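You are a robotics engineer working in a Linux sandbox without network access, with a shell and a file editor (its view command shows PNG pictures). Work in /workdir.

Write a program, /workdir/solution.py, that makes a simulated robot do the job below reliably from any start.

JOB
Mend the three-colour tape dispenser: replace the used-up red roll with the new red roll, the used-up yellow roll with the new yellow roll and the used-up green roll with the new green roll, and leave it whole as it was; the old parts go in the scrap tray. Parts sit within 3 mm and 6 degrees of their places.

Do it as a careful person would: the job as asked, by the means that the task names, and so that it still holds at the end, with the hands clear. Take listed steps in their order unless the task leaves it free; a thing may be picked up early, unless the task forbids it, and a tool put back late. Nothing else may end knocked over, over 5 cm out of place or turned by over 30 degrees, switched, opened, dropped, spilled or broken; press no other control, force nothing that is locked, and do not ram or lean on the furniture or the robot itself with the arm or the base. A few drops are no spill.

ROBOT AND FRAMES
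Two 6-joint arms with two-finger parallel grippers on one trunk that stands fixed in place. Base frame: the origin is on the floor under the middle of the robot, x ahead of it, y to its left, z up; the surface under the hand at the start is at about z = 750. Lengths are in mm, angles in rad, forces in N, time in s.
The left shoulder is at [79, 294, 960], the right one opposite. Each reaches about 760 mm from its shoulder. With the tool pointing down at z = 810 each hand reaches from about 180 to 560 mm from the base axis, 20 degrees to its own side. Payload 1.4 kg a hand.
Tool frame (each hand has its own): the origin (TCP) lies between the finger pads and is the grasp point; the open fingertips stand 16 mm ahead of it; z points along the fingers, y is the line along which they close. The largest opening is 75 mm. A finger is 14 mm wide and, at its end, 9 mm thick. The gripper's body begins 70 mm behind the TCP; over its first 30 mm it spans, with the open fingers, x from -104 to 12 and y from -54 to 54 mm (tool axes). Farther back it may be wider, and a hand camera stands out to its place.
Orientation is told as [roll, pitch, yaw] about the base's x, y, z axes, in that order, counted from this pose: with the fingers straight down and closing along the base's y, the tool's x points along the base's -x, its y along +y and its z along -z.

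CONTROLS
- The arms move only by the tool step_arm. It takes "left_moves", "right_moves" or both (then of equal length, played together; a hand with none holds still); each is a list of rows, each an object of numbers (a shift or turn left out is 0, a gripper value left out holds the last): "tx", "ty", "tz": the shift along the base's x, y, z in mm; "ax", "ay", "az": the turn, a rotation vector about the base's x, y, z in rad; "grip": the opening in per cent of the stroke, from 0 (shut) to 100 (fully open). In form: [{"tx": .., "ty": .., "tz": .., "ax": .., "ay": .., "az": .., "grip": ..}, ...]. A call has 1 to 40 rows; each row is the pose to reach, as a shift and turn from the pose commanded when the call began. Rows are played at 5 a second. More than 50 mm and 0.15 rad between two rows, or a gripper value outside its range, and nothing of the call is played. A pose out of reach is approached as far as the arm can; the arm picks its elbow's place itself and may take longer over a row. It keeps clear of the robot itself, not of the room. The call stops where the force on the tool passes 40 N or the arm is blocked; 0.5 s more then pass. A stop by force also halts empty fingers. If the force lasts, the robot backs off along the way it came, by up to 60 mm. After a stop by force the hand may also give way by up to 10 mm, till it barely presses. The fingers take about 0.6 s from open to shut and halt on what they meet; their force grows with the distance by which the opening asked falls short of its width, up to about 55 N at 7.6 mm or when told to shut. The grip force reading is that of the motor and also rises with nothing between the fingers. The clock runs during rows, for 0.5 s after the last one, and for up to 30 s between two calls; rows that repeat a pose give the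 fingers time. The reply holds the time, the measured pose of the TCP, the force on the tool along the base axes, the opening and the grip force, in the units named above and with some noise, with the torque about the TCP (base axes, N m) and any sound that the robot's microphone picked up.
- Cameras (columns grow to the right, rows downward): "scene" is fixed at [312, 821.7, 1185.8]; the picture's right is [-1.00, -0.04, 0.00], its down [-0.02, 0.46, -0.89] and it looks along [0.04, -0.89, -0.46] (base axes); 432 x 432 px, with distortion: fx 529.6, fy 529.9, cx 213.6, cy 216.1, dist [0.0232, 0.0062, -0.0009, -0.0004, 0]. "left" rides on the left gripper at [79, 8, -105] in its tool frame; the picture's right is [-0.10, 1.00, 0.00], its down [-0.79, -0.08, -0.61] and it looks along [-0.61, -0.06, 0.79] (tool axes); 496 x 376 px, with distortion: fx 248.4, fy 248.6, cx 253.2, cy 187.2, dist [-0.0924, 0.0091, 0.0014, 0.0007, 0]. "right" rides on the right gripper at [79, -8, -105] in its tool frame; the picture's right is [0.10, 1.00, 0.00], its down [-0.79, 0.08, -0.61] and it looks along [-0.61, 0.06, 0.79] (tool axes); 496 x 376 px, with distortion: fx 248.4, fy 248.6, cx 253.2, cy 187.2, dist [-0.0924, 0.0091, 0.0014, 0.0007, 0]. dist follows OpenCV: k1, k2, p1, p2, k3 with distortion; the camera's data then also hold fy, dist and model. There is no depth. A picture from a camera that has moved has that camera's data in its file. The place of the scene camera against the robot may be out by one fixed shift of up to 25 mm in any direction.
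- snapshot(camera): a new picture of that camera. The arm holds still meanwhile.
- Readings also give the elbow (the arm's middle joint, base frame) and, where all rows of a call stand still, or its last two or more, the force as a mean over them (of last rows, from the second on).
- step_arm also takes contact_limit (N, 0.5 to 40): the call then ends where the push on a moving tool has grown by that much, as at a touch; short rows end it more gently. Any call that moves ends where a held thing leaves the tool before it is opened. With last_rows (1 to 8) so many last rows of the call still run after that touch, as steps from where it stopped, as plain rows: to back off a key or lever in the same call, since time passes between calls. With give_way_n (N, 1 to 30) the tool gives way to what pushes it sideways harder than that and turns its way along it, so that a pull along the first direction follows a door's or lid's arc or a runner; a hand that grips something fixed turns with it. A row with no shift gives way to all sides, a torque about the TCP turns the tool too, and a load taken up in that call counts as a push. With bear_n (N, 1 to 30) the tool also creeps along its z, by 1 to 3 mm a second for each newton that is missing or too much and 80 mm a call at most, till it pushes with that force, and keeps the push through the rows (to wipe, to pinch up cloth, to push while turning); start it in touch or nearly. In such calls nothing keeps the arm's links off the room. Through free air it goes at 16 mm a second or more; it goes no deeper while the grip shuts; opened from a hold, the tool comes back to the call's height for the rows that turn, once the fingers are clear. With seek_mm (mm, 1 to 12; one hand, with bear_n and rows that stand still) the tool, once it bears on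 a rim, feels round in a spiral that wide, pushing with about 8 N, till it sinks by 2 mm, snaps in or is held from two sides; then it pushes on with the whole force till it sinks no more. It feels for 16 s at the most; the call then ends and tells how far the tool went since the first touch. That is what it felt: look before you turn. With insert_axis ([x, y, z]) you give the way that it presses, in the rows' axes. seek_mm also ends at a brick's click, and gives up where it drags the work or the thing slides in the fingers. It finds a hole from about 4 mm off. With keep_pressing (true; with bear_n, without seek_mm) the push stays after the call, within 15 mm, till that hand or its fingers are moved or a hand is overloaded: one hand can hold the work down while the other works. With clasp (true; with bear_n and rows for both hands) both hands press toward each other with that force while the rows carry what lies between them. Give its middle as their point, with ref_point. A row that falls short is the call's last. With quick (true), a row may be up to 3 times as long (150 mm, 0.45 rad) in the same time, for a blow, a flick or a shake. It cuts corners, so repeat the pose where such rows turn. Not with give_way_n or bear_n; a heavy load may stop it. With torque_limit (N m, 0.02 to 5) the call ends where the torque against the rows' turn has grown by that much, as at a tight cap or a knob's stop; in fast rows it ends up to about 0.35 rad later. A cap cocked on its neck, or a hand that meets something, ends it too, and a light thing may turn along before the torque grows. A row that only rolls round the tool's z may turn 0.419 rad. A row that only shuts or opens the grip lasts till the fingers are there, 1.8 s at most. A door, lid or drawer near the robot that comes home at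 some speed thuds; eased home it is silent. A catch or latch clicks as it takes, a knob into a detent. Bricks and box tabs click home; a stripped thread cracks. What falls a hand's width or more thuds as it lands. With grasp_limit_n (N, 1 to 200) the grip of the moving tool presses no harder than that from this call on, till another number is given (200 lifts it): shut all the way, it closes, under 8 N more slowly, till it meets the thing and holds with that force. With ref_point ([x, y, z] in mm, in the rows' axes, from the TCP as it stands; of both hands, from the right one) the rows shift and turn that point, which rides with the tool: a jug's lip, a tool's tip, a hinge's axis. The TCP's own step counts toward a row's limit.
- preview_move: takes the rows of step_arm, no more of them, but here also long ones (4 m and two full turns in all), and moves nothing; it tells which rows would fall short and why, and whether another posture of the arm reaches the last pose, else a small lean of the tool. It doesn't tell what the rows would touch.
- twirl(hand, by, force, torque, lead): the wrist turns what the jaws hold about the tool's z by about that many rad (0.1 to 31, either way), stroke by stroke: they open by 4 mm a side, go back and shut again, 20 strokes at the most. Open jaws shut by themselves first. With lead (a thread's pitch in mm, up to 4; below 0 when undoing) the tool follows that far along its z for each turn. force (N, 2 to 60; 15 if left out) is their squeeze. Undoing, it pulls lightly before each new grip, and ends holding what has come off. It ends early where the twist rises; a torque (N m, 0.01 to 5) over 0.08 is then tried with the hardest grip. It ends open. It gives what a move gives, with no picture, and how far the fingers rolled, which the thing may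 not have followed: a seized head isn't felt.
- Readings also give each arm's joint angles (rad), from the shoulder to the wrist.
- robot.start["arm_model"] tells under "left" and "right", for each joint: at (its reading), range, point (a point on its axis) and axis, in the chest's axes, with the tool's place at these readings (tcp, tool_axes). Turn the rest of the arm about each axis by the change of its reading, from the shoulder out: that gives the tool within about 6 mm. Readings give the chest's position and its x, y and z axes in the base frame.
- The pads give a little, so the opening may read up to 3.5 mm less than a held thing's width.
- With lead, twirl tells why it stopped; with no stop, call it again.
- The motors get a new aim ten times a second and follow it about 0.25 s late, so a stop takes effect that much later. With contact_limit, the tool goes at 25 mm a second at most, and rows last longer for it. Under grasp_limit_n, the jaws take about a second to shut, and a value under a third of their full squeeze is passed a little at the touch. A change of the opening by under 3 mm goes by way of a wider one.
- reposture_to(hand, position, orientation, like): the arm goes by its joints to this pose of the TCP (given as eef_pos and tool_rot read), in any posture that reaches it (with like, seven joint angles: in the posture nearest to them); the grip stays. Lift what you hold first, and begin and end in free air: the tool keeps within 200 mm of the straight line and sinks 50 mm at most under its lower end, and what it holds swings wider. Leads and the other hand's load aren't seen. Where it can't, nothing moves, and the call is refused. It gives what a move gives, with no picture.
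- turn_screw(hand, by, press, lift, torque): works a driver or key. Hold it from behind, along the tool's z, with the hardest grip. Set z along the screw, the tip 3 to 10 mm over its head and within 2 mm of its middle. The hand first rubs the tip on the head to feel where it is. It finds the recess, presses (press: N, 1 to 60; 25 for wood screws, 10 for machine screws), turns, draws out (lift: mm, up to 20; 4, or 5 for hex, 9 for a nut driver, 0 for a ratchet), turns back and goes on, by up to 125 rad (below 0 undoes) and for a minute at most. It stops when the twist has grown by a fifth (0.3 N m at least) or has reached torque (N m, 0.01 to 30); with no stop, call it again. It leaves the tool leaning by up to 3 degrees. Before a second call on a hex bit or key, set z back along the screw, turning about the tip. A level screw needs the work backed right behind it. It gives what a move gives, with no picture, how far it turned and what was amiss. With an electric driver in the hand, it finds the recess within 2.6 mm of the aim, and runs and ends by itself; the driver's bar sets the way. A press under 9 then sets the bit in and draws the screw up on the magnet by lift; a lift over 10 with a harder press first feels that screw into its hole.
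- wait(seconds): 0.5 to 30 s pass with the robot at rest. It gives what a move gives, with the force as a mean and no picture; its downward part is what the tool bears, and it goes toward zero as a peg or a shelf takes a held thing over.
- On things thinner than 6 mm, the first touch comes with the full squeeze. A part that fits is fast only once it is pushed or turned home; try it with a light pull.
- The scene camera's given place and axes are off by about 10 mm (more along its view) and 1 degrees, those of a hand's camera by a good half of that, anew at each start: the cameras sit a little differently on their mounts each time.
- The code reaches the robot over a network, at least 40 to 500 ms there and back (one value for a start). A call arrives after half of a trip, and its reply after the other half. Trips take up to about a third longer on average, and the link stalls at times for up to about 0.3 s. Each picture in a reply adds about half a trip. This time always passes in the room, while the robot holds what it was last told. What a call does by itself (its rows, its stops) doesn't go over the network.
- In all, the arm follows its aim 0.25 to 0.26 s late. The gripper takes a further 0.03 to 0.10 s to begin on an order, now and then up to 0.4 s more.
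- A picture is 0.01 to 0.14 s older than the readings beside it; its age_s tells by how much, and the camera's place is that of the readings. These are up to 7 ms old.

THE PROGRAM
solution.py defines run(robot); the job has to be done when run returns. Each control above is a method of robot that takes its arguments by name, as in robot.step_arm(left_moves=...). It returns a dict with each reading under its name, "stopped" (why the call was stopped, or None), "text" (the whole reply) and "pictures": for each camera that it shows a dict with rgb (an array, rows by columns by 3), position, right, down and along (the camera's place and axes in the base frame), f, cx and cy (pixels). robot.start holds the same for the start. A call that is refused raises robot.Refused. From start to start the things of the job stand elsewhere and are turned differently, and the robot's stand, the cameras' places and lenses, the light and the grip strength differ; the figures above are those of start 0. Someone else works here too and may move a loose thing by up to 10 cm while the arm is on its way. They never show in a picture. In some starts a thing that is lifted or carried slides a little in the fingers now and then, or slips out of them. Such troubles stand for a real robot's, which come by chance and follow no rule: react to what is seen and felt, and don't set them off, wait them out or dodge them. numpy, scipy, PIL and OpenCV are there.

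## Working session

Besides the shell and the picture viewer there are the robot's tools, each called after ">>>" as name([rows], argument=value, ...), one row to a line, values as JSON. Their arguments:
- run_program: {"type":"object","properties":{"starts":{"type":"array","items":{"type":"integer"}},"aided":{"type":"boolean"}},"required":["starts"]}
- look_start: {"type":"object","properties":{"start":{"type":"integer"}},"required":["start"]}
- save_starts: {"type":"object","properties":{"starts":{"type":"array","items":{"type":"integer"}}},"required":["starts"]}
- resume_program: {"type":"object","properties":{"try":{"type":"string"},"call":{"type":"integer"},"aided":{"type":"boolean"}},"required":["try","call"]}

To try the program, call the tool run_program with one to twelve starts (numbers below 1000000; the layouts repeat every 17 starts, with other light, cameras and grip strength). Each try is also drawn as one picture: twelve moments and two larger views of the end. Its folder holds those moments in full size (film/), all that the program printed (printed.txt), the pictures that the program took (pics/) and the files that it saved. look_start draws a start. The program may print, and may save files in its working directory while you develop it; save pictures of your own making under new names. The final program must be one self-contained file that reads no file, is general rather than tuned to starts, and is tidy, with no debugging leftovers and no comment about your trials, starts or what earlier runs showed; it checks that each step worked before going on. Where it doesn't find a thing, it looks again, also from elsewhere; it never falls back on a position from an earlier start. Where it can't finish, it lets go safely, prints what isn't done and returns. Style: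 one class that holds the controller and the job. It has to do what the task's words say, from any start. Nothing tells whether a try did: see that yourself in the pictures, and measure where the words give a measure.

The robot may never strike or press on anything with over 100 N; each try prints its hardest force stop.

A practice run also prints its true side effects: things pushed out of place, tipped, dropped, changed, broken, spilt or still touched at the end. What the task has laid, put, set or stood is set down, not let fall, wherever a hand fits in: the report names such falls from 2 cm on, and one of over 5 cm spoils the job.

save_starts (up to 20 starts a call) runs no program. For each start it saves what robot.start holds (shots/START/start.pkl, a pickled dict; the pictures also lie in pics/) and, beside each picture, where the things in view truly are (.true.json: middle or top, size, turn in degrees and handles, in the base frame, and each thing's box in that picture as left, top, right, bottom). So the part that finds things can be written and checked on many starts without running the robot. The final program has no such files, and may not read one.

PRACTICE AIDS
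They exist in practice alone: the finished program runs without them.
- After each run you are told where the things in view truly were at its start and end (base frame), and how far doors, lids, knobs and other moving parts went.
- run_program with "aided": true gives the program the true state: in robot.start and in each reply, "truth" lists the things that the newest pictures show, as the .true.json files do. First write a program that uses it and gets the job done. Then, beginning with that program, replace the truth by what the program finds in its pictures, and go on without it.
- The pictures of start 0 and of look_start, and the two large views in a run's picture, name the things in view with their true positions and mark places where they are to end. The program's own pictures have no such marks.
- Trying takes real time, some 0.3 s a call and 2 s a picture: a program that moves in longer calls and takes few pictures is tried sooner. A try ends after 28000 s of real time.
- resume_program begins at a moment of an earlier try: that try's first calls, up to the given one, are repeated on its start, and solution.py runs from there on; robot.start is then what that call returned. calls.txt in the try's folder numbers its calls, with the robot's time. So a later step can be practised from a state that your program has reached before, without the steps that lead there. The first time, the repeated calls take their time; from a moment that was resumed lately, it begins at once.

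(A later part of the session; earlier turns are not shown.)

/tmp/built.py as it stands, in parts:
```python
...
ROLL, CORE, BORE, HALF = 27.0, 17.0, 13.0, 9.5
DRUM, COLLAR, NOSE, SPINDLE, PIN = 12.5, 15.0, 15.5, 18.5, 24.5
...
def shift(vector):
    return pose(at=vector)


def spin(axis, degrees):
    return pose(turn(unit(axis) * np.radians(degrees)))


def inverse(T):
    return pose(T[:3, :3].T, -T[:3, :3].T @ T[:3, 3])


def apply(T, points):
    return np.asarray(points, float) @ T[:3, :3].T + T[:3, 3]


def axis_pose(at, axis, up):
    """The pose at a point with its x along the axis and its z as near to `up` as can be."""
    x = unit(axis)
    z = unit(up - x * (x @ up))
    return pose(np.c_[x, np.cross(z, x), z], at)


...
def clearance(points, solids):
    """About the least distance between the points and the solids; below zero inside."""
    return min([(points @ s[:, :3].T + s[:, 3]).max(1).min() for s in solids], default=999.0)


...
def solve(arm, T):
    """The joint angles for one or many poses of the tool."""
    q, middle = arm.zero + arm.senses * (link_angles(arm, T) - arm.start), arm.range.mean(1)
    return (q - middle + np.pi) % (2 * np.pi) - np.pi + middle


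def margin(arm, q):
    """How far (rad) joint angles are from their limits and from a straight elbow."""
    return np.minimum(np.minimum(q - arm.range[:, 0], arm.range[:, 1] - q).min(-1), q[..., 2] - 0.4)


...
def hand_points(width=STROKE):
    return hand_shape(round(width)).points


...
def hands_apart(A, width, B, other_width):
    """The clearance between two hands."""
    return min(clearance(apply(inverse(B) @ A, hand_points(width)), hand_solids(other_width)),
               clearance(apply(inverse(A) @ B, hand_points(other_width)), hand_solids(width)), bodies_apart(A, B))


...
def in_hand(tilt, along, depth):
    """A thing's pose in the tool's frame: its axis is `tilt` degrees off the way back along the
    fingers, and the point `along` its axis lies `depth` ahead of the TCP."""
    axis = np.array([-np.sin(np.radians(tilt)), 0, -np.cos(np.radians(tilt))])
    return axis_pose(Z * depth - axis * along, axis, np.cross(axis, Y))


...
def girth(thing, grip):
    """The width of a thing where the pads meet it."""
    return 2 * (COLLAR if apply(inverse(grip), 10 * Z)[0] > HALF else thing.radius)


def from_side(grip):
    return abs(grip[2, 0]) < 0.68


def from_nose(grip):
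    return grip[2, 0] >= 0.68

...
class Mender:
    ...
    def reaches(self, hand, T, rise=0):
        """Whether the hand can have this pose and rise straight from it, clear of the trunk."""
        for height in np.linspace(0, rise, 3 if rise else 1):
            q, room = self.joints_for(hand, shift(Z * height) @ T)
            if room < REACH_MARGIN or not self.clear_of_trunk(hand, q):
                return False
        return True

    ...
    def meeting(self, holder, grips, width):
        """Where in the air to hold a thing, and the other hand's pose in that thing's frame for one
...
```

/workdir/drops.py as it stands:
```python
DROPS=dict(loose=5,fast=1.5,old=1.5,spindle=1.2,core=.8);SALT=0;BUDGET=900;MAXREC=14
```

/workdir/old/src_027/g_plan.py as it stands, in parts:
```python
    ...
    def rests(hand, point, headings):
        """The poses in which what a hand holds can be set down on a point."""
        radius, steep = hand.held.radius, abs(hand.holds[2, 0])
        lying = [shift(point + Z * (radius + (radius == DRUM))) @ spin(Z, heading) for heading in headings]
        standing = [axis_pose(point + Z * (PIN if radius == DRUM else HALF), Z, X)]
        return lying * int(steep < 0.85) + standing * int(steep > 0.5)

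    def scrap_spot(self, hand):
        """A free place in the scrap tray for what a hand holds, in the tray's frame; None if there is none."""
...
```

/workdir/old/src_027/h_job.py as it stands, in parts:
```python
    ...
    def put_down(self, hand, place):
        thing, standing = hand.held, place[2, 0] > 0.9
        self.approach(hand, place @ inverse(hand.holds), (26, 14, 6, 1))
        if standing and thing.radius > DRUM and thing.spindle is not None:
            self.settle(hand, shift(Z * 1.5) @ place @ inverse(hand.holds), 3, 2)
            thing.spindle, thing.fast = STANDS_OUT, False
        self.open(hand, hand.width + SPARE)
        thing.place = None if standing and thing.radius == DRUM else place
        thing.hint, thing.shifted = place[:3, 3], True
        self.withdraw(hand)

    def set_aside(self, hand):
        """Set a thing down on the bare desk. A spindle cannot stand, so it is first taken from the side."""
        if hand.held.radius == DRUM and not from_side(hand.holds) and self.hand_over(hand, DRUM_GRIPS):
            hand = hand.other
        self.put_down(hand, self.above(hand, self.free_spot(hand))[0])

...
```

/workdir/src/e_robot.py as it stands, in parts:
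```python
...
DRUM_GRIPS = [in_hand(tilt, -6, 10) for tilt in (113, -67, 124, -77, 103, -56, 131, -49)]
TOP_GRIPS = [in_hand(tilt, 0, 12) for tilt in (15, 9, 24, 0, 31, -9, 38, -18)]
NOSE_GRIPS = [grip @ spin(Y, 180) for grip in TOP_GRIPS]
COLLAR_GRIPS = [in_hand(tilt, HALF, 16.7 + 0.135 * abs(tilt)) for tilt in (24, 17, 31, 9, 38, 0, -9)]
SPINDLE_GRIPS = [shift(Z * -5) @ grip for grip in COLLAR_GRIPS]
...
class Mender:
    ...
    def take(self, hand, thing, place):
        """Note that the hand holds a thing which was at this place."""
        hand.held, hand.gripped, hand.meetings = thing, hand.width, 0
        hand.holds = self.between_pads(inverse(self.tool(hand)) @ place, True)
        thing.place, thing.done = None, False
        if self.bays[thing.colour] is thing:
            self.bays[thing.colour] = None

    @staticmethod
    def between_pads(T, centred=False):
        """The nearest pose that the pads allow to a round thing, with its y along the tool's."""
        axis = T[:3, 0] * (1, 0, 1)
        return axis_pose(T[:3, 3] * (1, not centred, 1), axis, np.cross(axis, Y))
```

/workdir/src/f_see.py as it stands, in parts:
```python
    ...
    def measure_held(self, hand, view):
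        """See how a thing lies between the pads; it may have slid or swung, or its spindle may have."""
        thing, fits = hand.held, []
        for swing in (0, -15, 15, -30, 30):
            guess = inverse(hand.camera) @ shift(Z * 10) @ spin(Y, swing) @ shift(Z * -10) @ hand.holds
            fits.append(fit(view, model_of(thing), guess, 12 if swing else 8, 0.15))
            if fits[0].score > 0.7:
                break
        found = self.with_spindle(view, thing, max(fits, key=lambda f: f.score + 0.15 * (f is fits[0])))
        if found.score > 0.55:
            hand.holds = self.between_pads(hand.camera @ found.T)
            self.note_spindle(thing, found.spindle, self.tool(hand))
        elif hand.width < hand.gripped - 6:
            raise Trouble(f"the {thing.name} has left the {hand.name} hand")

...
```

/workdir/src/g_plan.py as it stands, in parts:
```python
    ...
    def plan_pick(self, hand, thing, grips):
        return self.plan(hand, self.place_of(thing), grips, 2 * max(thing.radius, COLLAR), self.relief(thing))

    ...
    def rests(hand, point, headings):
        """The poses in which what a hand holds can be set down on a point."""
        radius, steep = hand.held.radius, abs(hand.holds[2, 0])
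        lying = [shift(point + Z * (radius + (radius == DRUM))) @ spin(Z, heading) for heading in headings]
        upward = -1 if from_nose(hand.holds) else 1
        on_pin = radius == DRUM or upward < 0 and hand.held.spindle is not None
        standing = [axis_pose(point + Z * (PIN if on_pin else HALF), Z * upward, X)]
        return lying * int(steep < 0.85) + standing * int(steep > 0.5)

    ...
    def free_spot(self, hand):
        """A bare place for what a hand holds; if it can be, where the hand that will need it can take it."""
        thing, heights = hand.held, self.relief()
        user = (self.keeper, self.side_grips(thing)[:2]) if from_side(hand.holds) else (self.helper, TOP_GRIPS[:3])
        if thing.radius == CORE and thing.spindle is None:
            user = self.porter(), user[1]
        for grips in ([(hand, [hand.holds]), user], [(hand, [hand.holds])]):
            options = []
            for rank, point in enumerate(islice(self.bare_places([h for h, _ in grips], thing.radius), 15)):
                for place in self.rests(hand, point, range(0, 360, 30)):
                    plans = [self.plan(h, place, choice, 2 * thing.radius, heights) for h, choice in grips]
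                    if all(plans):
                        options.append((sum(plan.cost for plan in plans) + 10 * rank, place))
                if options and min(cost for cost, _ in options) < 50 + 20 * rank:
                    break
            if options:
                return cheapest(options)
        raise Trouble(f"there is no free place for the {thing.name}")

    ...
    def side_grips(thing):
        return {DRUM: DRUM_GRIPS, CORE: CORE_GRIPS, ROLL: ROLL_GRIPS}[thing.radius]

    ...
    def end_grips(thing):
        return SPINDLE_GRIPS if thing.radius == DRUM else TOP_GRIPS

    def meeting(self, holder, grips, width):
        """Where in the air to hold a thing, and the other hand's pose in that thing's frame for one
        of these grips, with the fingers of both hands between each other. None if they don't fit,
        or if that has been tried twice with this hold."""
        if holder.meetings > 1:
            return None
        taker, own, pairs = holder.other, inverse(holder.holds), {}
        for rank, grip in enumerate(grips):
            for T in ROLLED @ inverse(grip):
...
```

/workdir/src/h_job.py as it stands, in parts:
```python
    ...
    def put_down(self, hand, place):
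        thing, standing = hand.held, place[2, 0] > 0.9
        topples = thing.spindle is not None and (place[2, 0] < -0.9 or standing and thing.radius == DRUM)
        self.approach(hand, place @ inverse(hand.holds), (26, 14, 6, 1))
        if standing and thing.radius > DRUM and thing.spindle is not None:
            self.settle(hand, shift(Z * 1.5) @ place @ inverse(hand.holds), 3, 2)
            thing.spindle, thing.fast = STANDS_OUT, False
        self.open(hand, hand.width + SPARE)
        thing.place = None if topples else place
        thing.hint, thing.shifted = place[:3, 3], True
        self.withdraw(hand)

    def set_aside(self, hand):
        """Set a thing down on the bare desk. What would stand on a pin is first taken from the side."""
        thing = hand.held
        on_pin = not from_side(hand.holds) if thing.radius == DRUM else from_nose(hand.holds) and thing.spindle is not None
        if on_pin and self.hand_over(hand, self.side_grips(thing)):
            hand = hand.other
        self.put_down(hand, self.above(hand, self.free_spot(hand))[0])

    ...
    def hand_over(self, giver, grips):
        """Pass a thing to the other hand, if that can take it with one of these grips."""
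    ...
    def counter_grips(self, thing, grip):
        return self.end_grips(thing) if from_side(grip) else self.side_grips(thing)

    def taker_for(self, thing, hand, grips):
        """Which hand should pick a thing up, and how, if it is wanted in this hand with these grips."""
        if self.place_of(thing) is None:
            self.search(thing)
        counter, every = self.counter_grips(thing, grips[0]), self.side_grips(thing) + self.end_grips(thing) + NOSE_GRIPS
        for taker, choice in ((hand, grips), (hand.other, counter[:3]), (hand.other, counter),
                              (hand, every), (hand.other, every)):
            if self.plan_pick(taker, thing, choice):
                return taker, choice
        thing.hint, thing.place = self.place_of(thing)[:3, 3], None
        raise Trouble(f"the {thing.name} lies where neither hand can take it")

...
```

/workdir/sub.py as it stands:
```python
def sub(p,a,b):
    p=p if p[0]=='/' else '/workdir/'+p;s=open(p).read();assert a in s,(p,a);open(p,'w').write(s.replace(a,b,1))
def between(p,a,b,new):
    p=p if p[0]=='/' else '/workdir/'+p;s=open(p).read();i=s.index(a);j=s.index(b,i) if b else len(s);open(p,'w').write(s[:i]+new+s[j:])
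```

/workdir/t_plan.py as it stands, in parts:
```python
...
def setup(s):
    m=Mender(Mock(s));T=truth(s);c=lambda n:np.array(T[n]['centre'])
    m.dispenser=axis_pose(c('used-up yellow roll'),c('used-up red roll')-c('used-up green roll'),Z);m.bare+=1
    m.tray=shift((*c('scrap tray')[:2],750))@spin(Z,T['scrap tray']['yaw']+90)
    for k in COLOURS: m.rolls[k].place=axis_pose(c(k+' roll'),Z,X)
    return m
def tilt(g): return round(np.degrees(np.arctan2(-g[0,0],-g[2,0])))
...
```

```bash
cd /workdir; cat > t_nose2.py <<'E'
from t_plan import *
m=setup(1);print(m.left.arm.range)
for at in((259,297,764),(230,100,764)):
  place=axis_pose(at,(1,0,.1),Z);h=m.left
  for t in(113,-67,90,-90,103,-77,77,-103,67,-113,124,-56):
    g=in_hand(t,-6,10);P=place@ROLLED@inverse(g);T=P[np.argmin(P[:,2,2])];q=solve(h.arm,T)
    print(at,t,'z',T[:3,2]*100,'x',T[:3,0]*100,q,f'margin {margin(h.arm,q):.2f} trunk {clearance(apply(T,hand_points()),TRUNK):.0f} low {apply(T,hand_points(44))[:,2].min():.0f}',m.reaches(h,T,45))
def hold(h,thing,g):
    for k in m.hands: k.held=None
    h.held,h.holds,h.meetings=thing,g,0;h.width=girth(thing,g)-1
thing=m.spindles['red'];h=m.left
for back in(8,10):
    o=f'{back}'
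    for g in NOSE_GRIPS[:5]:
        g=shift(Z*back)@g;hold(h,thing,g);p=m.meeting(h,DRUM_GRIPS,25)
        o+=f' | {tilt(g)}>'+(f'{tilt(inverse(p.T))} r{hands_apart(inverse(g),h.width,p.T,25):.0f} m{p.merit:.0f}' if p else '--')
    print(o)
E
python3 t_nose2.py
```

```text
[[-2.6  3. ]
 [-1.5  2.1]
 [ 0.   3.1]
 [-1.5  1.5]
 [ 0.   3.1]
 [-2.1  2.1]]
(259, 297, 764) 113 z [ 48.    0.  -87.7] x [-87.7   0.  -48. ] [ 0.  -0.1  3.  -0.2  1.6  0. ] margin 0.07 trunk -31 low 756 False
(259, 297, 764) -67 z [-29.7  -0.  -95.5] x [ 95.5  -0.  -29.7] [ 0.   0.2  2.5  0.7  1.6 -3.1] margin -1.07 trunk 15 low 757 False
(259, 297, 764) 90 z [ 10.    0.  -99.5] x [-99.5   0.  -10. ] [0.  0.2 2.6 0.3 1.6 0. ] margin 0.47 trunk 12 low 758 False
(259, 297, 764) -90 z [ 10.   -0.  -99.5] x [99.5 -0.  10. ] [ 0.  -0.1  2.9  0.2  1.6 -3.1] margin -1.06 trunk -18 low 758 False
(259, 297, 764) 103 z [ 32.1   0.  -94.7] x [-94.7   0.  -32.1] [ 0.  -0.   2.8  0.   1.6  0. ] margin 0.24 trunk -17 low 757 False
(259, 297, 764) -77 z [-12.7  -0.  -99.2] x [ 99.2  -0.  -12.7] [ 0.   0.1  2.7  0.5  1.6 -3.1] margin -1.07 trunk -1 low 758 False
(259, 297, 764) 77 z [-12.7   0.  -99.2] x [-99.2   0.   12.7] [0.  0.4 2.4 0.5 1.6 0. ] margin 0.69 trunk 33 low 758 True
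(259, 297, 764) -103 z [ 32.1  -0.  -94.7] x [94.7  0.  32.1] [ 0.  -0.2  3.2 -0.2  1.6 -3.1] margin -1.05 trunk -35 low 757 False
(259, 297, 764) 67 z [-29.7   0.  -95.5] x [-95.5   0.   29.7] [0.  0.5 2.2 0.7 1.6 0. ] margin 0.81 trunk 48 low 757 True
(259, 297, 764) -113 z [ 48.   -0.  -87.7] x [87.7  0.  48. ] [ 0.   0.9  3.4 -1.6  1.6 -3.1] margin -1.05 trunk -32 low 756 False
(259, 297, 764) 124 z [ 63.9   0.  -76.9] x [-76.9   0.  -63.9] [ 0.  -0.2  3.2 -0.6  1.6  0. ] margin -0.13 trunk -32 low 755 False
(259, 297, 764) -56 z [-47.4  -0.  -88.1] x [ 88.1  -0.  -47.4] [ 0.   0.4  2.3  0.9  1.6 -3.1] margin -1.07 trunk 36 low 756 False
(230, 100, 764) 113 z [ 48.    0.  -87.7] x [-87.7   0.  -48. ] [1.  0.2 2.6 0.1 2.  1. ] margin 0.46 trunk -31 low 756 False
(230, 100, 764) -67 z [-29.7  -0.  -95.5] x [ 95.5  -0.  -29.7] [ 0.9  0.4  2.3  0.7  1.3 -2.3] margin -0.25 trunk -0 low 757 False
(230, 100, 764) 90 z [ 10.    0.  -99.5] x [-99.5   0.  -10. ] [0.8 0.3 2.3 0.4 1.6 0.8] margin 0.71 trunk 12 low 758 False
(230, 100, 764) -90 z [ 10.   -0.  -99.5] x [99.5 -0.  10. ] [ 1.1  0.2  2.6  0.3  1.7 -2. ] margin 0.01 trunk -28 low 758 False
(230, 100, 764) 103 z [ 32.1   0.  -94.7] x [-94.7   0.  -32.1] [0.9 0.2 2.5 0.2 1.8 0.9] margin 0.56 trunk -17 low 757 False
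(230, 100, 764) -77 z [-12.7  -0.  -99.2] x [ 99.2  -0.  -12.7] [ 1.   0.3  2.4  0.5  1.5 -2.2] margin -0.13 trunk -14 low 758 False
(230, 100, 764) 77 z [-12.7   0.  -99.2] x [-99.2   0.   12.7] [0.7 0.5 2.2 0.6 1.5 0.7] margin 0.89 trunk 31 low 758 True
(230, 100, 764) -103 z [ 32.1  -0.  -94.7] x [94.7  0.  32.1] [ 1.3  0.3  2.6  0.1  1.9 -1.9] margin 0.16 trunk -36 low 757 False
(230, 100, 764) 67 z [-29.7   0.  -95.5] x [-95.5   0.   29.7] [0.7 0.6 2.  0.7 1.4 0.6] margin 0.79 trunk 40 low 757 True
(230, 100, 764) -113 z [ 48.   -0.  -87.7] x [87.7  0.  48. ] [ 1.4  0.4  2.7 -0.   2.1 -1.8] margin 0.26 trunk -30 low 756 False
(230, 100, 764) 124 z [ 63.9   0.  -76.9] x [-76.9   0.  -63.9] [ 1.2  0.2  2.7 -0.1  2.2  1.1] margin 0.38 trunk -33 low 755 False
(230, 100, 764) -56 z [-47.4  -0.  -88.1] x [ 88.1  -0.  -47.4] [ 0.8  0.5  2.1  0.9  1.2 -2.4] margin -0.38 trunk 17 low 756 False
8 | -165>-- | -171>-- | -156>103 r1 m74 | 180>-- | -149>--
10 | -165>103 r1 m73 | -171>-- | -156>103 r2 m75 | 180>-- | -149>--
```

```bash
cd /workdir; python3 - <<'E'
from sub import *
sub('src/g_plan.py',"""        upward = -1 if from_nose(hand.holds) else 1
        on_pin = radius == DRUM or upward < 0 and hand.held.spindle is not None
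        standing = [axis_pose(point + Z * (PIN if on_pin else HALF), Z * upward, X)]
""","""        standing = [axis_pose(point + Z * (PIN if radius == DRUM else HALF), Z, X)]
        if from_nose(hand.holds):
            standing = [shift(point + Z * (PIN - 1)) @ spin(Z, heading) @ spin(Y, 66) for heading in headings]
""")
sub('src/g_plan.py',"""        if thing.radius == CORE and thing.spindle is None:
""","""        if from_nose(hand.holds):
            user = self.keeper, self.side_grips(thing)
        if thing.radius == CORE and thing.spindle is None:
""")
sub('src/h_job.py',"""        topples = thing.spindle is not None and (place[2, 0] < -0.9 or standing and thing.radius == DRUM)
""","")
sub('src/h_job.py',"thing.place = None if topples else place","thing.place = None if standing and thing.radius == DRUM else place")
between('src/h_job.py','        """Set a thing down on the bare desk.','            hand = hand.other','''        """Set a thing down on the bare desk. A spindle cannot stand, so it is first taken from the side."""
        if hand.held.radius == DRUM and not from_side(hand.holds) and self.hand_over(hand, DRUM_GRIPS):
''')
sub('src/f_see.py',"""            hand.holds = self.between_pads(hand.camera @ found.T)
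""","""            hand.holds = self.between_pads(hand.camera @ found.T)
            if found.spindle is None and from_nose(hand.holds):
                hand.holds = hand.holds @ spin(Y, 180)
""")
sub('src/e_robot.py',"NOSE_GRIPS = [grip @ spin(Y, 180) for grip in TOP_GRIPS]\n","")
sub('src/g_plan.py',"""    def meeting(self""","""    def odd_grips(self, thing):
        \"\"\"Grips that are good only for getting a thing out of an awkward place.\"\"\"
        sides = [in_hand(tilt, -6 * (thing.radius == DRUM), 10) for tilt in (90, -90, 77, -103, 67, -113, 54, -126)]
        return sides + [grip @ spin(Y, 180) for grip in TOP_GRIPS]

    def meeting(self""")
sub('src/g_plan.py',"    def odd_grips(self, thing):","    @staticmethod\n    def odd_grips(thing):")
between('src/h_job.py','        counter, every =','            if self.plan_pick(taker, thing, choice)','''        counter, every = self.counter_grips(thing, grips[0]), self.side_grips(thing) + self.end_grips(thing)
        odd, other = self.odd_grips(thing), hand.other
        for taker, choice in ((hand, grips), (other, counter[:3]), (other, counter), (hand, every), (other, every),
                              (other, odd), (hand, odd)):
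''')
E
grep -n "likeliest\|\.missed\|sought" src/*.py dev.py | cut -c1-150; python3 t_loose2.py | tail -1; ./S2 027:33 40; ./S2 027:30 30
```

```text
src/c_models.py:199:    `hint` where to look if its place is lost; `sought` and `missed` count such searches, and the vain ones."""
src/c_models.py:201:                  place=None, shifted=False, hint=np.array([350, -250, TABLE]), sought=0, missed=0, done=False)
src/f_see.py:222:        sights, thing.sought = [], thing.sought + 1
src/f_see.py:223:        for count, view in enumerate(self.look_around(thing.hint) if thing.missed < 2 else ()):
src/f_see.py:227:            if sights and agreement(cheapest(sights)[1]) > 0.66 - 0.05 * count / thing.sought:
src/f_see.py:230:            thing.missed += 1
19 34
#### runs/027_start33
[34] == set_aside right
[108] DROP new red roll loose row 8/20 [ 522.5 -134.4 903.1]
[114] spot v114 new red roll FOUND [ 528.9 -192. 761.8] ax[-17 -14 98] sp None 0.68/130 paint 0.92
[116] state v116 new red roll None->6 0.67/107 paint 0.96 (was 0.59 0.83)
[199] DROP spindle of the yellow roll spindle row 3/14 [ 377.8 -202.2 980.7]
[216] spot v216 spindle of the yellow roll FOUND [ 350.9 -156.9 768.2] ax[-67 -72 15] sp 0 0.97/70 paint 0.95
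[227] RECOVER the left hand does not get hold of the spindle of the yellow roll
[346] == set_aside right
[455] DROP new green roll fast row 16/27 [326.2 10.6 892.3]
[461] spot v461 new green roll FOUND [285.6 -7.6 824.4] ax[-74 11 67] sp 0 0.66/113 paint 0.87
[489] DONE
#### runs/027_start30
[39] == set_aside right
[145] DROP new red roll fast row 2/27 [340.1 112.4 909.5]
[229] RECOVER the new red roll is nowhere to be seen
[341] == set_aside right
[414] DROP new yellow roll loose row 2/23 [ 455.6 -151. 927.7]
[420] spot v420 new yellow roll FOUND [ 456.8 -153.4 760.4] ax[-10 -5 99] sp 15.0 0.86/140 paint 0.91
[471] RECOVER the new yellow roll is caught on an edge
[507] == set_aside left
[633] RECOVER the new red roll is nowhere to be seen
[657] ABORT too many recoveries
[657] UNFINISHED
```

```bash
cd /workdir; echo "DROPS=dict(loose=6,fast=2.5,old=.6,spindle=.7,core=.2);SALT=1;BUDGET=900;MAXREC=14" > drops.py; cat solution.py; python3 -c "import dev"
```

```text
import sys; sys.path.insert(0,'/workdir')
from dev import run
```

>>> run_program(starts=[17,18,19,20,21,22,23,24], aided=true)

```text
start 17: the program ran to its end; ended at 1275 s after 668 calls; force stops 0; side effects: none; picture: runs/028_start17/film.png
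truly, at the start (base frame, mm): three-colour tape dispenser middle [370.0, 90.0, 778.0], turned -143.0 degrees; ribbed spindle middle [427.0, 104.0, 795.0], turned -147.0 degrees; ribbed spindle middle [384.0, 72.0, 795.0], turned -147.0 degrees; ribbed spindle middle [341.0, 39.0, 795.0], turned -147.0 degrees; red roll middle [572.0, -43.0, 759.0], turned -55.0 degrees; yellow roll middle [265.0, -298.0, 759.0], turned 68.0 degrees; green roll middle [370.0, -93.0, 759.0], turned 177.0 degrees; used-up red roll middle [427.0, 104.0, 795.0], turned 38.0 degrees; used-up yellow roll middle [384.0, 72.0, 795.0], turned 38.0 degrees; used-up green roll middle [341.0, 39.0, 795.0], turned 38.0 degrees; scrap top [471.0, 338.0, 754.0], turned -86.0 degrees; supply tray middle [471.0, -228.0, 756.0], turned -95.0 degrees; scrap tray middle [471.0, 338.0, 762.0], turned -86.0 degrees; clear tape roll middle [601.0, -122.0, 756.0], turned -90.0 degrees; empty tape core middle [622.0, 33.0, 787.0], turned 100.0 degrees; tape spindle middle [622.0, 37.0, 787.0], turned 90.0 degrees
truly, at the end (base frame, mm): three-colour tape dispenser middle [370.0, 90.0, 778.0], turned -143.0 degrees; ribbed spindle middle [427.0, 104.0, 795.0], turned 127.0 degrees; ribbed spindle middle [383.0, 72.0, 795.0], turned 127.0 degrees; ribbed spindle middle [572.0, -119.0, 764.0], turned 158.0 degrees; red roll middle [427.0, 104.0, 795.0], turned 127.0 degrees; yellow roll middle [383.0, 72.0, 795.0], turned -53.0 degrees; green roll middle [798.0, -142.0, 777.0], turned -6.0 degrees; used-up red roll middle [524.0, 348.0, 771.0], turned -86.0 degrees; used-up yellow roll middle [422.0, 340.0, 771.0], turned -86.0 degrees; used-up green roll middle [475.0, 334.0, 771.0], turned 94.0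 degrees; scrap top [471.0, 338.0, 754.0], turned -86.0 degrees; scrap tray middle [471.0, 338.0, 762.0], turned -86.0 degrees; supply tray middle [471.0, -228.0, 756.0], turned -96.0 degrees; stapler arm middle [331.0, -701.0, 791.0], turned to -0.0 degrees (shut 0.0, open 9.0); stapler middle [330.0, -700.0, 766.0], turned -20.0 degrees; front right aerial middle [670.0, 403.0, 820.0], turned to -16.2 degrees (shut 0.0, open -75.0)
truly, parts that move: front right aerial turns from 0 (shut) to -75 (open) degrees: -16.2 at the start, -16.2 to -16.2 on the way, -16.2 at the end; stapler arm turns from 0 (shut) to 9 (open) degrees: -0 at the start, -0 to -0 on the way, -0 at the end; tape end slides from 0 (shut) to 90 (open) mm: 0 at the start, 0 to 0 on the way, 0 at the end; pairing button slides from 0 (shut) to 2 (open) mm: -0 at the start, -0 to -0 on the way, -0 at the end; right aerial turns from 0 (shut) to -75 (open) degrees: -5.1 at the start, -5.1 to -5.1 on the way, -5.1 at the end; wi-fi button slides from 0 (shut) to 2 (open) mm: -0 at the start, -0 to -0 on the way, -0 at the end
forced drop
forced drop
forced drop
the new green roll is nowhere to be seen
the new green roll is nowhere to be seen
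the new green roll is nowhere to be seen
the new green roll is nowhere to be seen
the new green roll is nowhere to be seen
the new green roll is nowhere to be seen
the new green roll is nowhere to be seen
the new green roll is nowhere to be seen
the new green roll is nowhere to be seen
the new green roll is nowhere to be seen
the new green roll is nowhere to be seen
the new green roll is nowhere to be seen

start 18: the program ran to its end; ended at 1172 s after 477 calls; force stops 0; side effects: none; picture: runs/028_start18/film.png
truly, at the start (base frame, mm): three-colour tape dispenser middle [326.0, -95.0, 778.0], turned -81.0 degrees; ribbed spindle middle [341.0, -38.0, 795.0], turned -86.0 degrees; ribbed spindle middle [349.0, -92.0, 795.0], turned -86.0 degrees; ribbed spindle middle [357.0, -145.0, 795.0], turned -86.0 degrees; red roll middle [493.0, -200.0, 759.0], turned 99.0 degrees; yellow roll middle [347.0, -333.0, 763.0], turned -116.0 degrees; green roll middle [370.0, -428.0, 759.0], turned -16.0 degrees; used-up red roll middle [341.0, -38.0, 795.0], turned 99.0 degrees; used-up yellow roll middle [349.0, -92.0, 795.0], turned 99.0 degrees; used-up green roll middle [357.0, -145.0, 795.0], turned 99.0 degrees; supply tray middle [349.0, -346.0, 756.0], turned -90.0 degrees; scrap tray middle [422.0, 154.0, 762.0], turned -120.0 degrees; clear tape roll middle [551.0, -272.0, 756.0], turned -90.0 degrees; empty tape core middle [572.0, -117.0, 787.0], turned 100.0 degrees; tape dispenser middle [562.0, -113.0, 776.0], turned -90.0 degrees; front right aerial middle [620.0, 253.0, 820.0], turned to -16.2 degrees (shut 0.0, open -75.0)
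truly, at the end (base frame, mm): three-colour tape dispenser middle [327.0, -95.0, 778.0], turned -81.0 degrees; ribbed spindle middle [442.0, 120.0, 771.0], turned -7.0 degrees; ribbed spindle middle [349.0, -91.0, 795.0], turned -170.0 degrees; ribbed spindle middle [357.0, -145.0, 795.0], turned 8.0 degrees; red roll middle [299.0, 61.0, 759.0], turned -160.0 degrees; yellow roll middle [349.0, -91.0, 795.0], turned -170.0 degrees; green roll middle [370.0, -428.0, 759.0], turned -16.0 degrees; used-up red roll middle [442.0, 120.0, 771.0], turned -7.0 degrees; used-up yellow roll middle [380.0, 190.0, 771.0], turned 63.0 degrees; used-up green roll middle [357.0, -145.0, 795.0], turned 15.0 degrees; supply tray middle [349.0, -346.0, 756.0], turned -90.0 degrees; clear tape roll middle [551.0, -272.0, 756.0], turned -90.0 degrees; scrap tray middle [425.0, 169.0, 762.0], turned -119.0 degrees; empty tape core middle [572.0, -117.0, 787.0], turned 100.0 degrees; tape dispenser middle [562.0, -113.0, 776.0], turned -90.0 degrees; tape spindle middle [572.0, -113.0, 787.0], turned 90.0 degrees
truly, parts that move: front right aerial turns from 0 (shut) to -75 (open) degrees: -16.2 at the start, -16.7 to -16.2 on the way, -16.7 at the end; tape end slides from 0 (shut) to 90 (open) mm: 0 at the start, 0 to 0 on the way, 0 at the end; right aerial turns from 0 (shut) to -75 (open) degrees: -5.1 at the start, -5.1 to -5.1 on the way, -5.1 at the end; pairing button slides from 0 (shut) to 2 (open) mm: -0 at the start, -0 to -0 on the way, -0 at the end; wi-fi button slides from 0 (shut) to 2 (open) mm: -0 at the start, -0 to -0 on the way, -0 at the end; router power button slides from 0 (shut) to 2 (open) mm: -0 at the start, -0 to -0 on the way, -0 at the end
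forced drop
the used-up red roll is not where it was
the spindle has fallen out of the used-up red roll
the left hand does not get hold of the spindle of the red roll
the spindle of the red roll is out of the left hand's reach
the spindle of the red roll is not where it was
the spindle of the red roll is not where it was
the spindle of the red roll is not where it was
the spindle of the red roll is not where it was
the spindle of the red roll is not where it was
forced drop
the new green roll is not where it was
the new green roll is not where it was
the new green roll is not where it was
the new green roll is not where it was

start 19: the program ran to its end; ended at 1169 s after 540 calls; force stops 0; side effects: tp spindle2 is still touched; tp roll2 is still touched; picture: runs/028_start19/film.png
truly, at the start (base frame, mm): three-colour tape dispenser middle [349.0, 109.0, 778.0], turned -35.0 degrees; ribbed spindle middle [318.0, 159.0, 795.0], turned -40.0 degrees; ribbed spindle middle [362.0, 128.0, 795.0], turned -40.0 degrees; ribbed spindle middle [406.0, 97.0, 795.0], turned -40.0 degrees; red roll middle [395.0, -140.0, 763.0], turned -90.0 degrees; yellow roll middle [318.0, -145.0, 763.0], turned 103.0 degrees; green roll middle [354.0, -259.0, 759.0], turned 147.0 degrees; used-up red roll middle [318.0, 159.0, 795.0], turned 146.0 degrees; used-up yellow roll middle [362.0, 128.0, 795.0], turned 146.0 degrees; used-up green roll middle [406.0, 97.0, 795.0], turned 146.0 degrees; scrap top [486.0, 331.0, 754.0], turned -102.0 degrees; supply tray middle [395.0, -140.0, 756.0], turned -90.0 degrees; scrap tray middle [486.0, 331.0, 762.0], turned -102.0 degrees; tape spindle middle [622.0, 87.0, 787.0], turned 90.0 degrees; empty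 tape core middle [622.0, 84.0, 787.0], turned 100.0 degrees; tape dispenser middle [612.0, 87.0, 776.0], turned -90.0 degrees
truly, at the end (base frame, mm): three-colour tape dispenser middle [349.0, 109.0, 778.0], turned -35.0 degrees; ribbed spindle middle [318.0, 159.0, 795.0], turned -126.0 degrees; ribbed spindle middle [362.0, 128.0, 795.0], turned -126.0 degrees; ribbed spindle middle [395.0, -57.0, 774.0], turned -85.0 degrees; red roll middle [318.0, 159.0, 795.0], turned -126.0 degrees; yellow roll middle [362.0, 128.0, 795.0], turned 54.0 degrees; green roll middle [396.0, -57.0, 759.0], turned 132.0 degrees; used-up red roll middle [535.0, 324.0, 771.0], turned -101.0 degrees; used-up yellow roll middle [437.0, 347.0, 771.0], turned -101.0 degrees; used-up green roll middle [489.0, 335.0, 771.0], turned -102.0 degrees; scrap top [486.0, 331.0, 754.0], turned -102.0 degrees; supply tray middle [397.0, -141.0, 756.0], turned -90.0 degrees; tape end middle [577.0, -71.0, 756.0], slid to 0.0 (shut 0.0, open 90.0); clear tape roll middle [601.0, -72.0, 756.0], turned -90.0 degrees; tape dispenser middle [612.0, 87.0, 776.0], turned -90.0 degrees; empty tape core middle [622.0, 84.0, 787.0], turned 100.0 degrees
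truly, parts that move: front right aerial turns from 0 (shut) to -75 (open) degrees: -16.2 at the start, -16.2 to -16.2 on the way, -16.2 at the end; stapler arm turns from 0 (shut) to 9 (open) degrees: -0 at the start, -0 to -0 on the way, -0 at the end; tape end slides from 0 (shut) to 90 (open) mm: 0 at the start, 0 to 0 on the way, 0 at the end; right aerial turns from 0 (shut) to -75 (open) degrees: -5.1 at the start, -5.1 to -5.1 on the way, -5.1 at the end; pairing button slides from 0 (shut) to 2 (open) mm: -0 at the start, -0 to -0 on the way, -0 at the end
the right hand does not get hold of the new red roll
forced drop
forced drop
forced drop
the new green roll is not where it was
the spindle has fallen out of the new green roll
the spindle of the green roll is out of the right hand's reach
the spindle of the green roll is out of the left hand's reach
the spindle of the green roll is out of the right hand's reach
the spindle of the green roll is not where it was
the spindle of the green roll is out of the right hand's reach
the spindle of the green roll does not stay in its place
the spindle of the green roll is out of the right hand's reach
the right hand does not get hold of the spindle of the green roll
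the left hand does not get hold of the spindle of the green roll

start 20: the program ran to its end; ended at 1179 s after 625 calls; force stops 2, the hardest at 40 N; side effects: tp spindle1 is still touched; picture: runs/028_start20/film.png
truly, at the start (base frame, mm): three-colour tape dispenser middle [313.0, 83.0, 778.0], turned -93.0 degrees; ribbed spindle middle [339.0, 136.0, 795.0], turned -97.0 degrees; ribbed spindle middle [336.0, 82.0, 795.0], turned -97.0 degrees; ribbed spindle middle [334.0, 28.0, 795.0], turned -97.0 degrees; red roll middle [336.0, -65.0, 759.0], turned -174.0 degrees; yellow roll middle [541.0, 126.0, 759.0], turned 168.0 degrees; green roll middle [465.0, -294.0, 759.0], turned -32.0 degrees; used-up red roll middle [339.0, 136.0, 795.0], turned 88.0 degrees; used-up yellow roll middle [336.0, 82.0, 795.0], turned 88.0 degrees; used-up green roll middle [334.0, 28.0, 795.0], turned 88.0 degrees; scrap top [401.0, 344.0, 754.0], turned -95.0 degrees; scrap tray middle [401.0, 344.0, 762.0], turned -95.0 degrees; supply tray middle [395.0, -190.0, 756.0], turned -90.0 degrees; tape spindle middle [622.0, 37.0, 787.0], turned 90.0 degrees; empty tape core middle [622.0, 33.0, 787.0], turned 100.0 degrees; tape dispenser middle [612.0, 37.0, 776.0], turned -90.0 degrees
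truly, at the end (base frame, mm): three-colour tape dispenser middle [313.0, 83.0, 778.0], turned -93.0 degrees; ribbed spindle middle [339.0, 135.0, 795.0], turned -2.0 degrees; ribbed spindle middle [473.0, 172.0, 773.0], turned 176.0 degrees; ribbed spindle middle [334.0, 28.0, 795.0], turned 178.0 degrees; red roll middle [339.0, 135.0, 795.0], turned 178.0 degrees; yellow roll middle [421.0, -34.0, 759.0], turned -165.0 degrees; green roll middle [334.0, 28.0, 795.0], turned 178.0 degrees; used-up red roll middle [453.0, 346.0, 771.0], turned -95.0 degrees; used-up yellow roll middle [350.0, 353.0, 771.0], turned -96.0 degrees; used-up green roll middle [403.0, 350.0, 771.0], turned -96.0 degrees; scrap top [401.0, 344.0, 754.0], turned -95.0 degrees; scrap tray middle [401.0, 344.0, 762.0], turned -95.0 degrees; tape dispenser middle [612.0, 37.0, 776.0], turned -90.0 degrees; tape spindle middle [622.0, 37.0, 787.0], turned 90.0 degrees; empty tape core middle [622.0, 33.0, 787.0], turned 100.0 degrees; network cable middle [761.0, 115.0, 745.0]
truly, parts that move: front right aerial turns from 0 (shut) to -75 (open) degrees: -16.2 at the start, -16.2 to -16.2 on the way, -16.2 at the end; stapler arm turns from 0 (shut) to 9 (open) degrees: -0 at the start, -0 to -0 on the way, -0 at the end; tape end slides from 0 (shut) to 90 (open) mm: 0 at the start, 0 to 0 on the way, 0 at the end; router power button slides from 0 (shut) to 2 (open) mm: -0 at the start, -0 to -0 on the way, -0 at the end; right aerial turns from 0 (shut) to -75 (open) degrees: -5.1 at the start, -5.1 to -5.1 on the way, -5.1 at the end
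forced drop
forced drop
the spindle has fallen out of the new yellow roll
the left hand does not get hold of the spindle of the yellow roll
the left hand does not get hold of the spindle of the yellow roll
the left hand does not get hold of the spindle of the yellow roll
the left hand does not get hold of the spindle of the yellow roll
the left arm stopped: stopped in row 1 (left hand): the force on the tool passed its limit at 40 N (the readings are from after the stop); the commanded pose is now the measured one
the spindle of the yellow roll is not where it was
forced drop
the left hand does not get hold of the spindle of the yellow roll
the spindle of the yellow roll is out of the left hand's reach
the left hand does not get hold of the spindle of the yellow roll
the left arm stopped: stopped in row 1 (left hand): the force on the tool passed its limit at 40 N (the readings are from after the stop); the commanded pose is now the measured one
the left hand does not get hold of the spindle of the yellow roll

start 21: the program ran to its end; ended at 1343 s after 724 calls; force stops 0; side effects: tp spindle0 on the floor; tp roll0 on the floor; picture: runs/028_start21/film.png
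truly, at the start (base frame, mm): three-colour tape dispenser middle [434.0, 32.0, 778.0], turned -83.0 degrees; ribbed spindle middle [450.0, 88.0, 795.0], turned -87.0 degrees; ribbed spindle middle [457.0, 35.0, 795.0], turned -87.0 degrees; ribbed spindle middle [464.0, -19.0, 795.0], turned -87.0 degrees; red roll middle [499.0, -121.0, 759.0], turned -4.0 degrees; yellow roll middle [331.0, -157.0, 759.0], turned -103.0 degrees; green roll middle [377.0, -328.0, 759.0], turned -12.0 degrees; used-up red roll middle [450.0, 88.0, 795.0], turned 98.0 degrees; used-up yellow roll middle [457.0, 35.0, 795.0], turned 98.0 degrees; used-up green roll middle [464.0, -19.0, 795.0], turned 98.0 degrees; scrap top [367.0, 261.0, 754.0], turned -108.0 degrees; supply tray middle [395.0, -240.0, 756.0], turned -90.0 degrees; scrap tray middle [367.0, 261.0, 762.0], turned -108.0 degrees; clear tape roll middle [601.0, -172.0, 756.0], turned -90.0 degrees; empty tape core middle [622.0, -17.0, 787.0], turned 100.0 degrees; tape spindle middle [622.0, -13.0, 787.0], turned 90.0 degrees
truly, at the end (base frame, mm): three-colour tape dispenser middle [434.0, 32.0, 778.0], turned -82.0 degrees; ribbed spindle middle [456.0, 35.0, 795.0], turned -172.0 degrees; ribbed spindle middle [464.0, -19.0, 795.0], turned 7.0 degrees; yellow roll middle [456.0, 35.0, 795.0], turned 8.0 degrees; green roll middle [464.0, -19.0, 795.0], turned -174.0 degrees; used-up red roll middle [415.0, 243.0, 771.0], turned 73.0 degrees; used-up yellow roll middle [342.0, 269.0, 771.0], turned 72.0 degrees; used-up green roll middle [325.0, 301.0, 771.0], turned 27.0 degrees; scrap tray middle [365.0, 261.0, 762.0], turned -108.0 degrees; supply tray middle [395.0, -240.0, 756.0], turned -90.0 degrees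; stapler arm middle [331.0, -751.0, 791.0], turned to -0.0 degrees (shut 0.0, open 9.0); front right aerial middle [670.0, 353.0, 820.0], turned to -16.2 degrees (shut 0.0, open -75.0); stapler middle [330.0, -750.0, 766.0], turned -20.0 degrees; network plug middle [676.0, 429.0, 779.0], turned -99.0 degrees
truly, parts that move: front right aerial turns from 0 (shut) to -75 (open) degrees: -16.2 at the start, -16.2 to -16.2 on the way, -16.2 at the end; stapler arm turns from 0 (shut) to 9 (open) degrees: -0 at the start, -0 to -0 on the way, -0 at the end; right aerial turns from 0 (shut) to -75 (open) degrees: -5.1 at the start, -5.1 to -5.1 on the way, -5.1 at the end; tape end slides from 0 (shut) to 90 (open) mm: 0 at the start, 0 to 0 on the way, 0 at the end; pairing button slides from 0 (shut) to 2 (open) mm: -0 at the start, -0 to -0 on the way, -0 at the end; wi-fi button slides from 0 (shut) to 2 (open) mm: -0 at the start, -0 to -0 on the way, -0 at the end
forced drop
the right arm stopped: stopped in row 13 (right hand): the held thing left the tool; the commanded pose is now the measured one
the new red roll is nowhere to be seen
the new red roll is nowhere to be seen
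the new red roll is nowhere to be seen
the new red roll is nowhere to be seen
the new red roll is nowhere to be seen
forced drop
the right hand closed to 38.9 mm at the used-up yellow roll
the right hand closed to 38.8 mm at the used-up yellow roll
the left hand closed to 28.1 mm at the used-up yellow roll
forced drop
the new red roll is nowhere to be seen
the new red roll is nowhere to be seen
the new red roll is nowhere to be seen

start 22: the program ran to its end; ended at 833 s after 427 calls; force stops 0; side effects: none; picture: runs/028_start22/film.png
truly, at the start (base frame, mm): three-colour tape dispenser middle [371.0, 147.0, 778.0], turned -145.0 degrees; ribbed spindle middle [429.0, 159.0, 795.0], turned -150.0 degrees; ribbed spindle middle [384.0, 128.0, 795.0], turned -150.0 degrees; ribbed spindle middle [340.0, 98.0, 795.0], turned -150.0 degrees; red roll middle [308.0, -262.0, 759.0], turned 74.0 degrees; yellow roll middle [492.0, -243.0, 759.0], turned -88.0 degrees; green roll middle [360.0, -116.0, 763.0], turned -103.0 degrees; used-up red roll middle [429.0, 159.0, 795.0], turned 35.0 degrees; used-up yellow roll middle [384.0, 128.0, 795.0], turned 35.0 degrees; used-up green roll middle [340.0, 98.0, 795.0], turned 35.0 degrees; scrap top [356.0, 364.0, 754.0], turned -102.0 degrees; scrap tray middle [356.0, 364.0, 762.0], turned -102.0 degrees; supply tray middle [407.0, -135.0, 756.0], turned -88.0 degrees; clear tape roll middle [601.0, -72.0, 756.0], turned -90.0 degrees; tape spindle middle [622.0, 87.0, 787.0], turned 90.0 degrees; empty tape core middle [622.0, 83.0, 787.0], turned 100.0 degrees
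truly, at the end (base frame, mm): three-colour tape dispenser middle [371.0, 147.0, 778.0], turned -145.0 degrees; ribbed spindle middle [429.0, 158.0, 795.0], turned 124.0 degrees; ribbed spindle middle [385.0, 129.0, 795.0], turned 124.0 degrees; ribbed spindle middle [341.0, 98.0, 795.0], turned 124.0 degrees; red roll middle [429.0, 158.0, 795.0], turned -56.0 degrees; yellow roll middle [385.0, 129.0, 795.0], turned -55.0 degrees; green roll middle [341.0, 98.0, 795.0], turned -56.0 degrees; used-up red roll middle [409.0, 358.0, 771.0], turned -102.0 degrees; used-up yellow roll middle [333.0, 378.0, 771.0], turned -58.0 degrees; used-up green roll middle [374.0, 338.0, 771.0], turned -57.0 degrees; scrap top [356.0, 364.0, 754.0], turned -102.0 degrees; scrap tray middle [356.0, 364.0, 762.0], turned -102.0 degrees; stapler arm middle [331.0, -651.0, 791.0], turned to -0.0 degrees (shut 0.0, open 9.0); stapler middle [330.0, -650.0, 766.0], turned -20.0 degrees; supply tray middle [407.0, -135.0, 756.0], turned -88.0 degrees; highlighter middle [490.0, -650.0, 759.0], turned -10.0 degrees
truly, parts that move: front right aerial turns from 0 (shut) to -75 (open) degrees: -16.2 at the start, -16.2 to -16.2 on the way, -16.2 at the end; tape end slides from 0 (shut) to 90 (open) mm: 0 at the start, 0 to 0 on the way, 0 at the end; stapler arm turns from 0 (shut) to 9 (open) degrees: -0 at the start, -0 to -0 on the way, -0 at the end
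forced drop

start 23: the program ran to its end; ended at 1411 s after 701 calls; force stops 0; side effects: none; picture: runs/028_start23/film.png
truly, at the start (base frame, mm): three-colour tape dispenser middle [322.0, -61.0, 778.0], turned -74.0 degrees; ribbed spindle middle [329.0, -2.0, 795.0], turned -78.0 degrees; ribbed spindle middle [344.0, -54.0, 795.0], turned -78.0 degrees; ribbed spindle middle [359.0, -106.0, 795.0], turned -78.0 degrees; red roll middle [186.0, -455.0, 759.0], turned 172.0 degrees; yellow roll middle [328.0, -231.0, 759.0], turned -40.0 degrees; green roll middle [429.0, -230.0, 759.0], turned 2.0 degrees; used-up red roll middle [329.0, -2.0, 795.0], turned 107.0 degrees; used-up yellow roll middle [344.0, -54.0, 795.0], turned 107.0 degrees; used-up green roll middle [359.0, -106.0, 795.0], turned 107.0 degrees; scrap top [355.0, 173.0, 754.0], turned -81.0 degrees; supply tray middle [295.0, -340.0, 756.0], turned -90.0 degrees; scrap tray middle [355.0, 173.0, 762.0], turned -81.0 degrees; clear tape roll middle [501.0, -272.0, 756.0], turned -90.0 degrees; empty tape core middle [522.0, -117.0, 787.0], turned 100.0 degrees; tape dispenser middle [512.0, -113.0, 776.0], turned -90.0 degrees
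truly, at the end (base frame, mm): three-colour tape dispenser middle [322.0, -61.0, 778.0], turned -74.0 degrees; ribbed spindle middle [329.0, -2.0, 795.0], turned 16.0 degrees; ribbed spindle middle [344.0, -54.0, 795.0], turned -163.0 degrees; ribbed spindle middle [359.0, -106.0, 795.0], turned -164.0 degrees; red roll middle [329.0, -2.0, 795.0], turned -164.0 degrees; yellow roll middle [344.0, -54.0, 795.0], turned -163.0 degrees; green roll middle [359.0, -106.0, 795.0], turned -164.0 degrees; used-up red roll middle [447.0, 224.0, 771.0], turned -83.0 degrees; used-up yellow roll middle [384.0, 179.0, 771.0], turned 56.0 degrees; used-up green roll middle [362.0, 213.0, 771.0], turned 8.0 degrees; scrap top [399.0, 193.0, 754.0], turned -81.0 degrees; supply tray middle [295.0, -340.0, 756.0], turned -90.0 degrees; scrap tray middle [399.0, 193.0, 762.0], turned -81.0 degrees; clear tape roll middle [501.0, -272.0, 756.0], turned -90.0 degrees; empty tape core middle [522.0, -117.0, 787.0], turned 100.0 degrees; tape spindle middle [522.0, -113.0, 787.0], turned 90.0 degrees
truly, parts that move: front right aerial turns from 0 (shut) to -75 (open) degrees: -16.2 at the start, -16.2 to -16.2 on the way, -16.2 at the end; tape end slides from 0 (shut) to 90 (open) mm: 0 at the start, 0 to 0 on the way, 0 at the end; right aerial turns from 0 (shut) to -75 (open) degrees: -5.1 at the start, -5.1 to -5.1 on the way, -5.1 at the end; front left aerial turns from 0 (shut) to 75 (open) degrees: 63.7 at the start, 63.7 to 63.7 on the way, 63.7 at the end; pairing button slides from 0 (shut) to 2 (open) mm: -0 at the start, -0 to -0 on the way, -0 at the end
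forced drop
forced drop
forced drop
the spindle has fallen out of the new green roll
the left hand does not get hold of the spindle of the green roll
the right hand does not get hold of the spindle of the green roll
the right hand does not get hold of the spindle of the green roll
the right hand does not get hold of the spindle of the green roll
the right arm stopped: stopped in row 1 (right hand): the held thing left the tool; the commanded pose is now the measured one
the spindle of the green roll is out of the left hand's reach

start 24: the program ran to its end; ended at 881 s after 466 calls; force stops 0; side effects: none; picture: runs/028_start24/film.png
truly, at the start (base frame, mm): three-colour tape dispenser middle [435.0, 107.0, 778.0], turned -131.0 degrees; ribbed spindle middle [488.0, 133.0, 795.0], turned -135.0 degrees; ribbed spindle middle [453.0, 92.0, 795.0], turned -135.0 degrees; ribbed spindle middle [417.0, 51.0, 795.0], turned -135.0 degrees; red roll middle [486.0, -102.0, 763.0], turned -160.0 degrees; yellow roll middle [393.0, -76.0, 763.0], turned 178.0 degrees; green roll middle [313.0, -188.0, 759.0], turned 158.0 degrees; used-up red roll middle [488.0, 133.0, 795.0], turned 50.0 degrees; used-up yellow roll middle [453.0, 92.0, 795.0], turned 50.0 degrees; used-up green roll middle [417.0, 51.0, 795.0], turned 50.0 degrees; scrap top [497.0, 326.0, 754.0], turned -79.0 degrees; supply tray middle [445.0, -90.0, 756.0], turned -90.0 degrees; scrap tray middle [497.0, 326.0, 762.0], turned -79.0 degrees; tape spindle middle [672.0, 137.0, 787.0], turned 90.0 degrees; empty tape core middle [672.0, 133.0, 787.0], turned 100.0 degrees; tape dispenser middle [662.0, 137.0, 776.0], turned -90.0 degrees
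truly, at the end (base frame, mm): three-colour tape dispenser middle [435.0, 107.0, 778.0], turned -131.0 degrees; ribbed spindle middle [488.0, 134.0, 795.0], turned 139.0 degrees; ribbed spindle middle [453.0, 93.0, 795.0], turned 139.0 degrees; ribbed spindle middle [417.0, 51.0, 795.0], turned -41.0 degrees; red roll middle [488.0, 134.0, 795.0], turned -41.0 degrees; yellow roll middle [453.0, 93.0, 795.0], turned -41.0 degrees; green roll middle [417.0, 51.0, 795.0], turned 139.0 degrees; used-up red roll middle [547.0, 342.0, 771.0], turned -79.0 degrees; used-up yellow roll middle [446.0, 323.0, 771.0], turned -79.0 degrees; used-up green roll middle [500.0, 326.0, 771.0], turned 101.0 degrees; scrap top [497.0, 326.0, 754.0], turned -79.0 degrees; stapler arm middle [381.0, -601.0, 791.0], turned to -0.0 degrees (shut 0.0, open 9.0); scrap tray middle [497.0, 326.0, 762.0], turned -79.0 degrees; stapler middle [380.0, -600.0, 766.0], turned -20.0 degrees; highlighter middle [540.0, -600.0, 759.0], turned -10.0 degrees; supply tray middle [444.0, -91.0, 756.0], turned -90.0 degrees
truly, parts that move: stapler arm turns from 0 (shut) to 9 (open) degrees: -0 at the start, -0 to -0 on the way, -0 at the end; tape end slides from 0 (shut) to 90 (open) mm: 0 at the start, 0 to 0 on the way, 0 at the end; front right aerial turns from 0 (shut) to -75 (open) degrees: -16.2 at the start, -16.2 to -16.2 on the way, -16.2 at the end
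forced drop
forced drop
```

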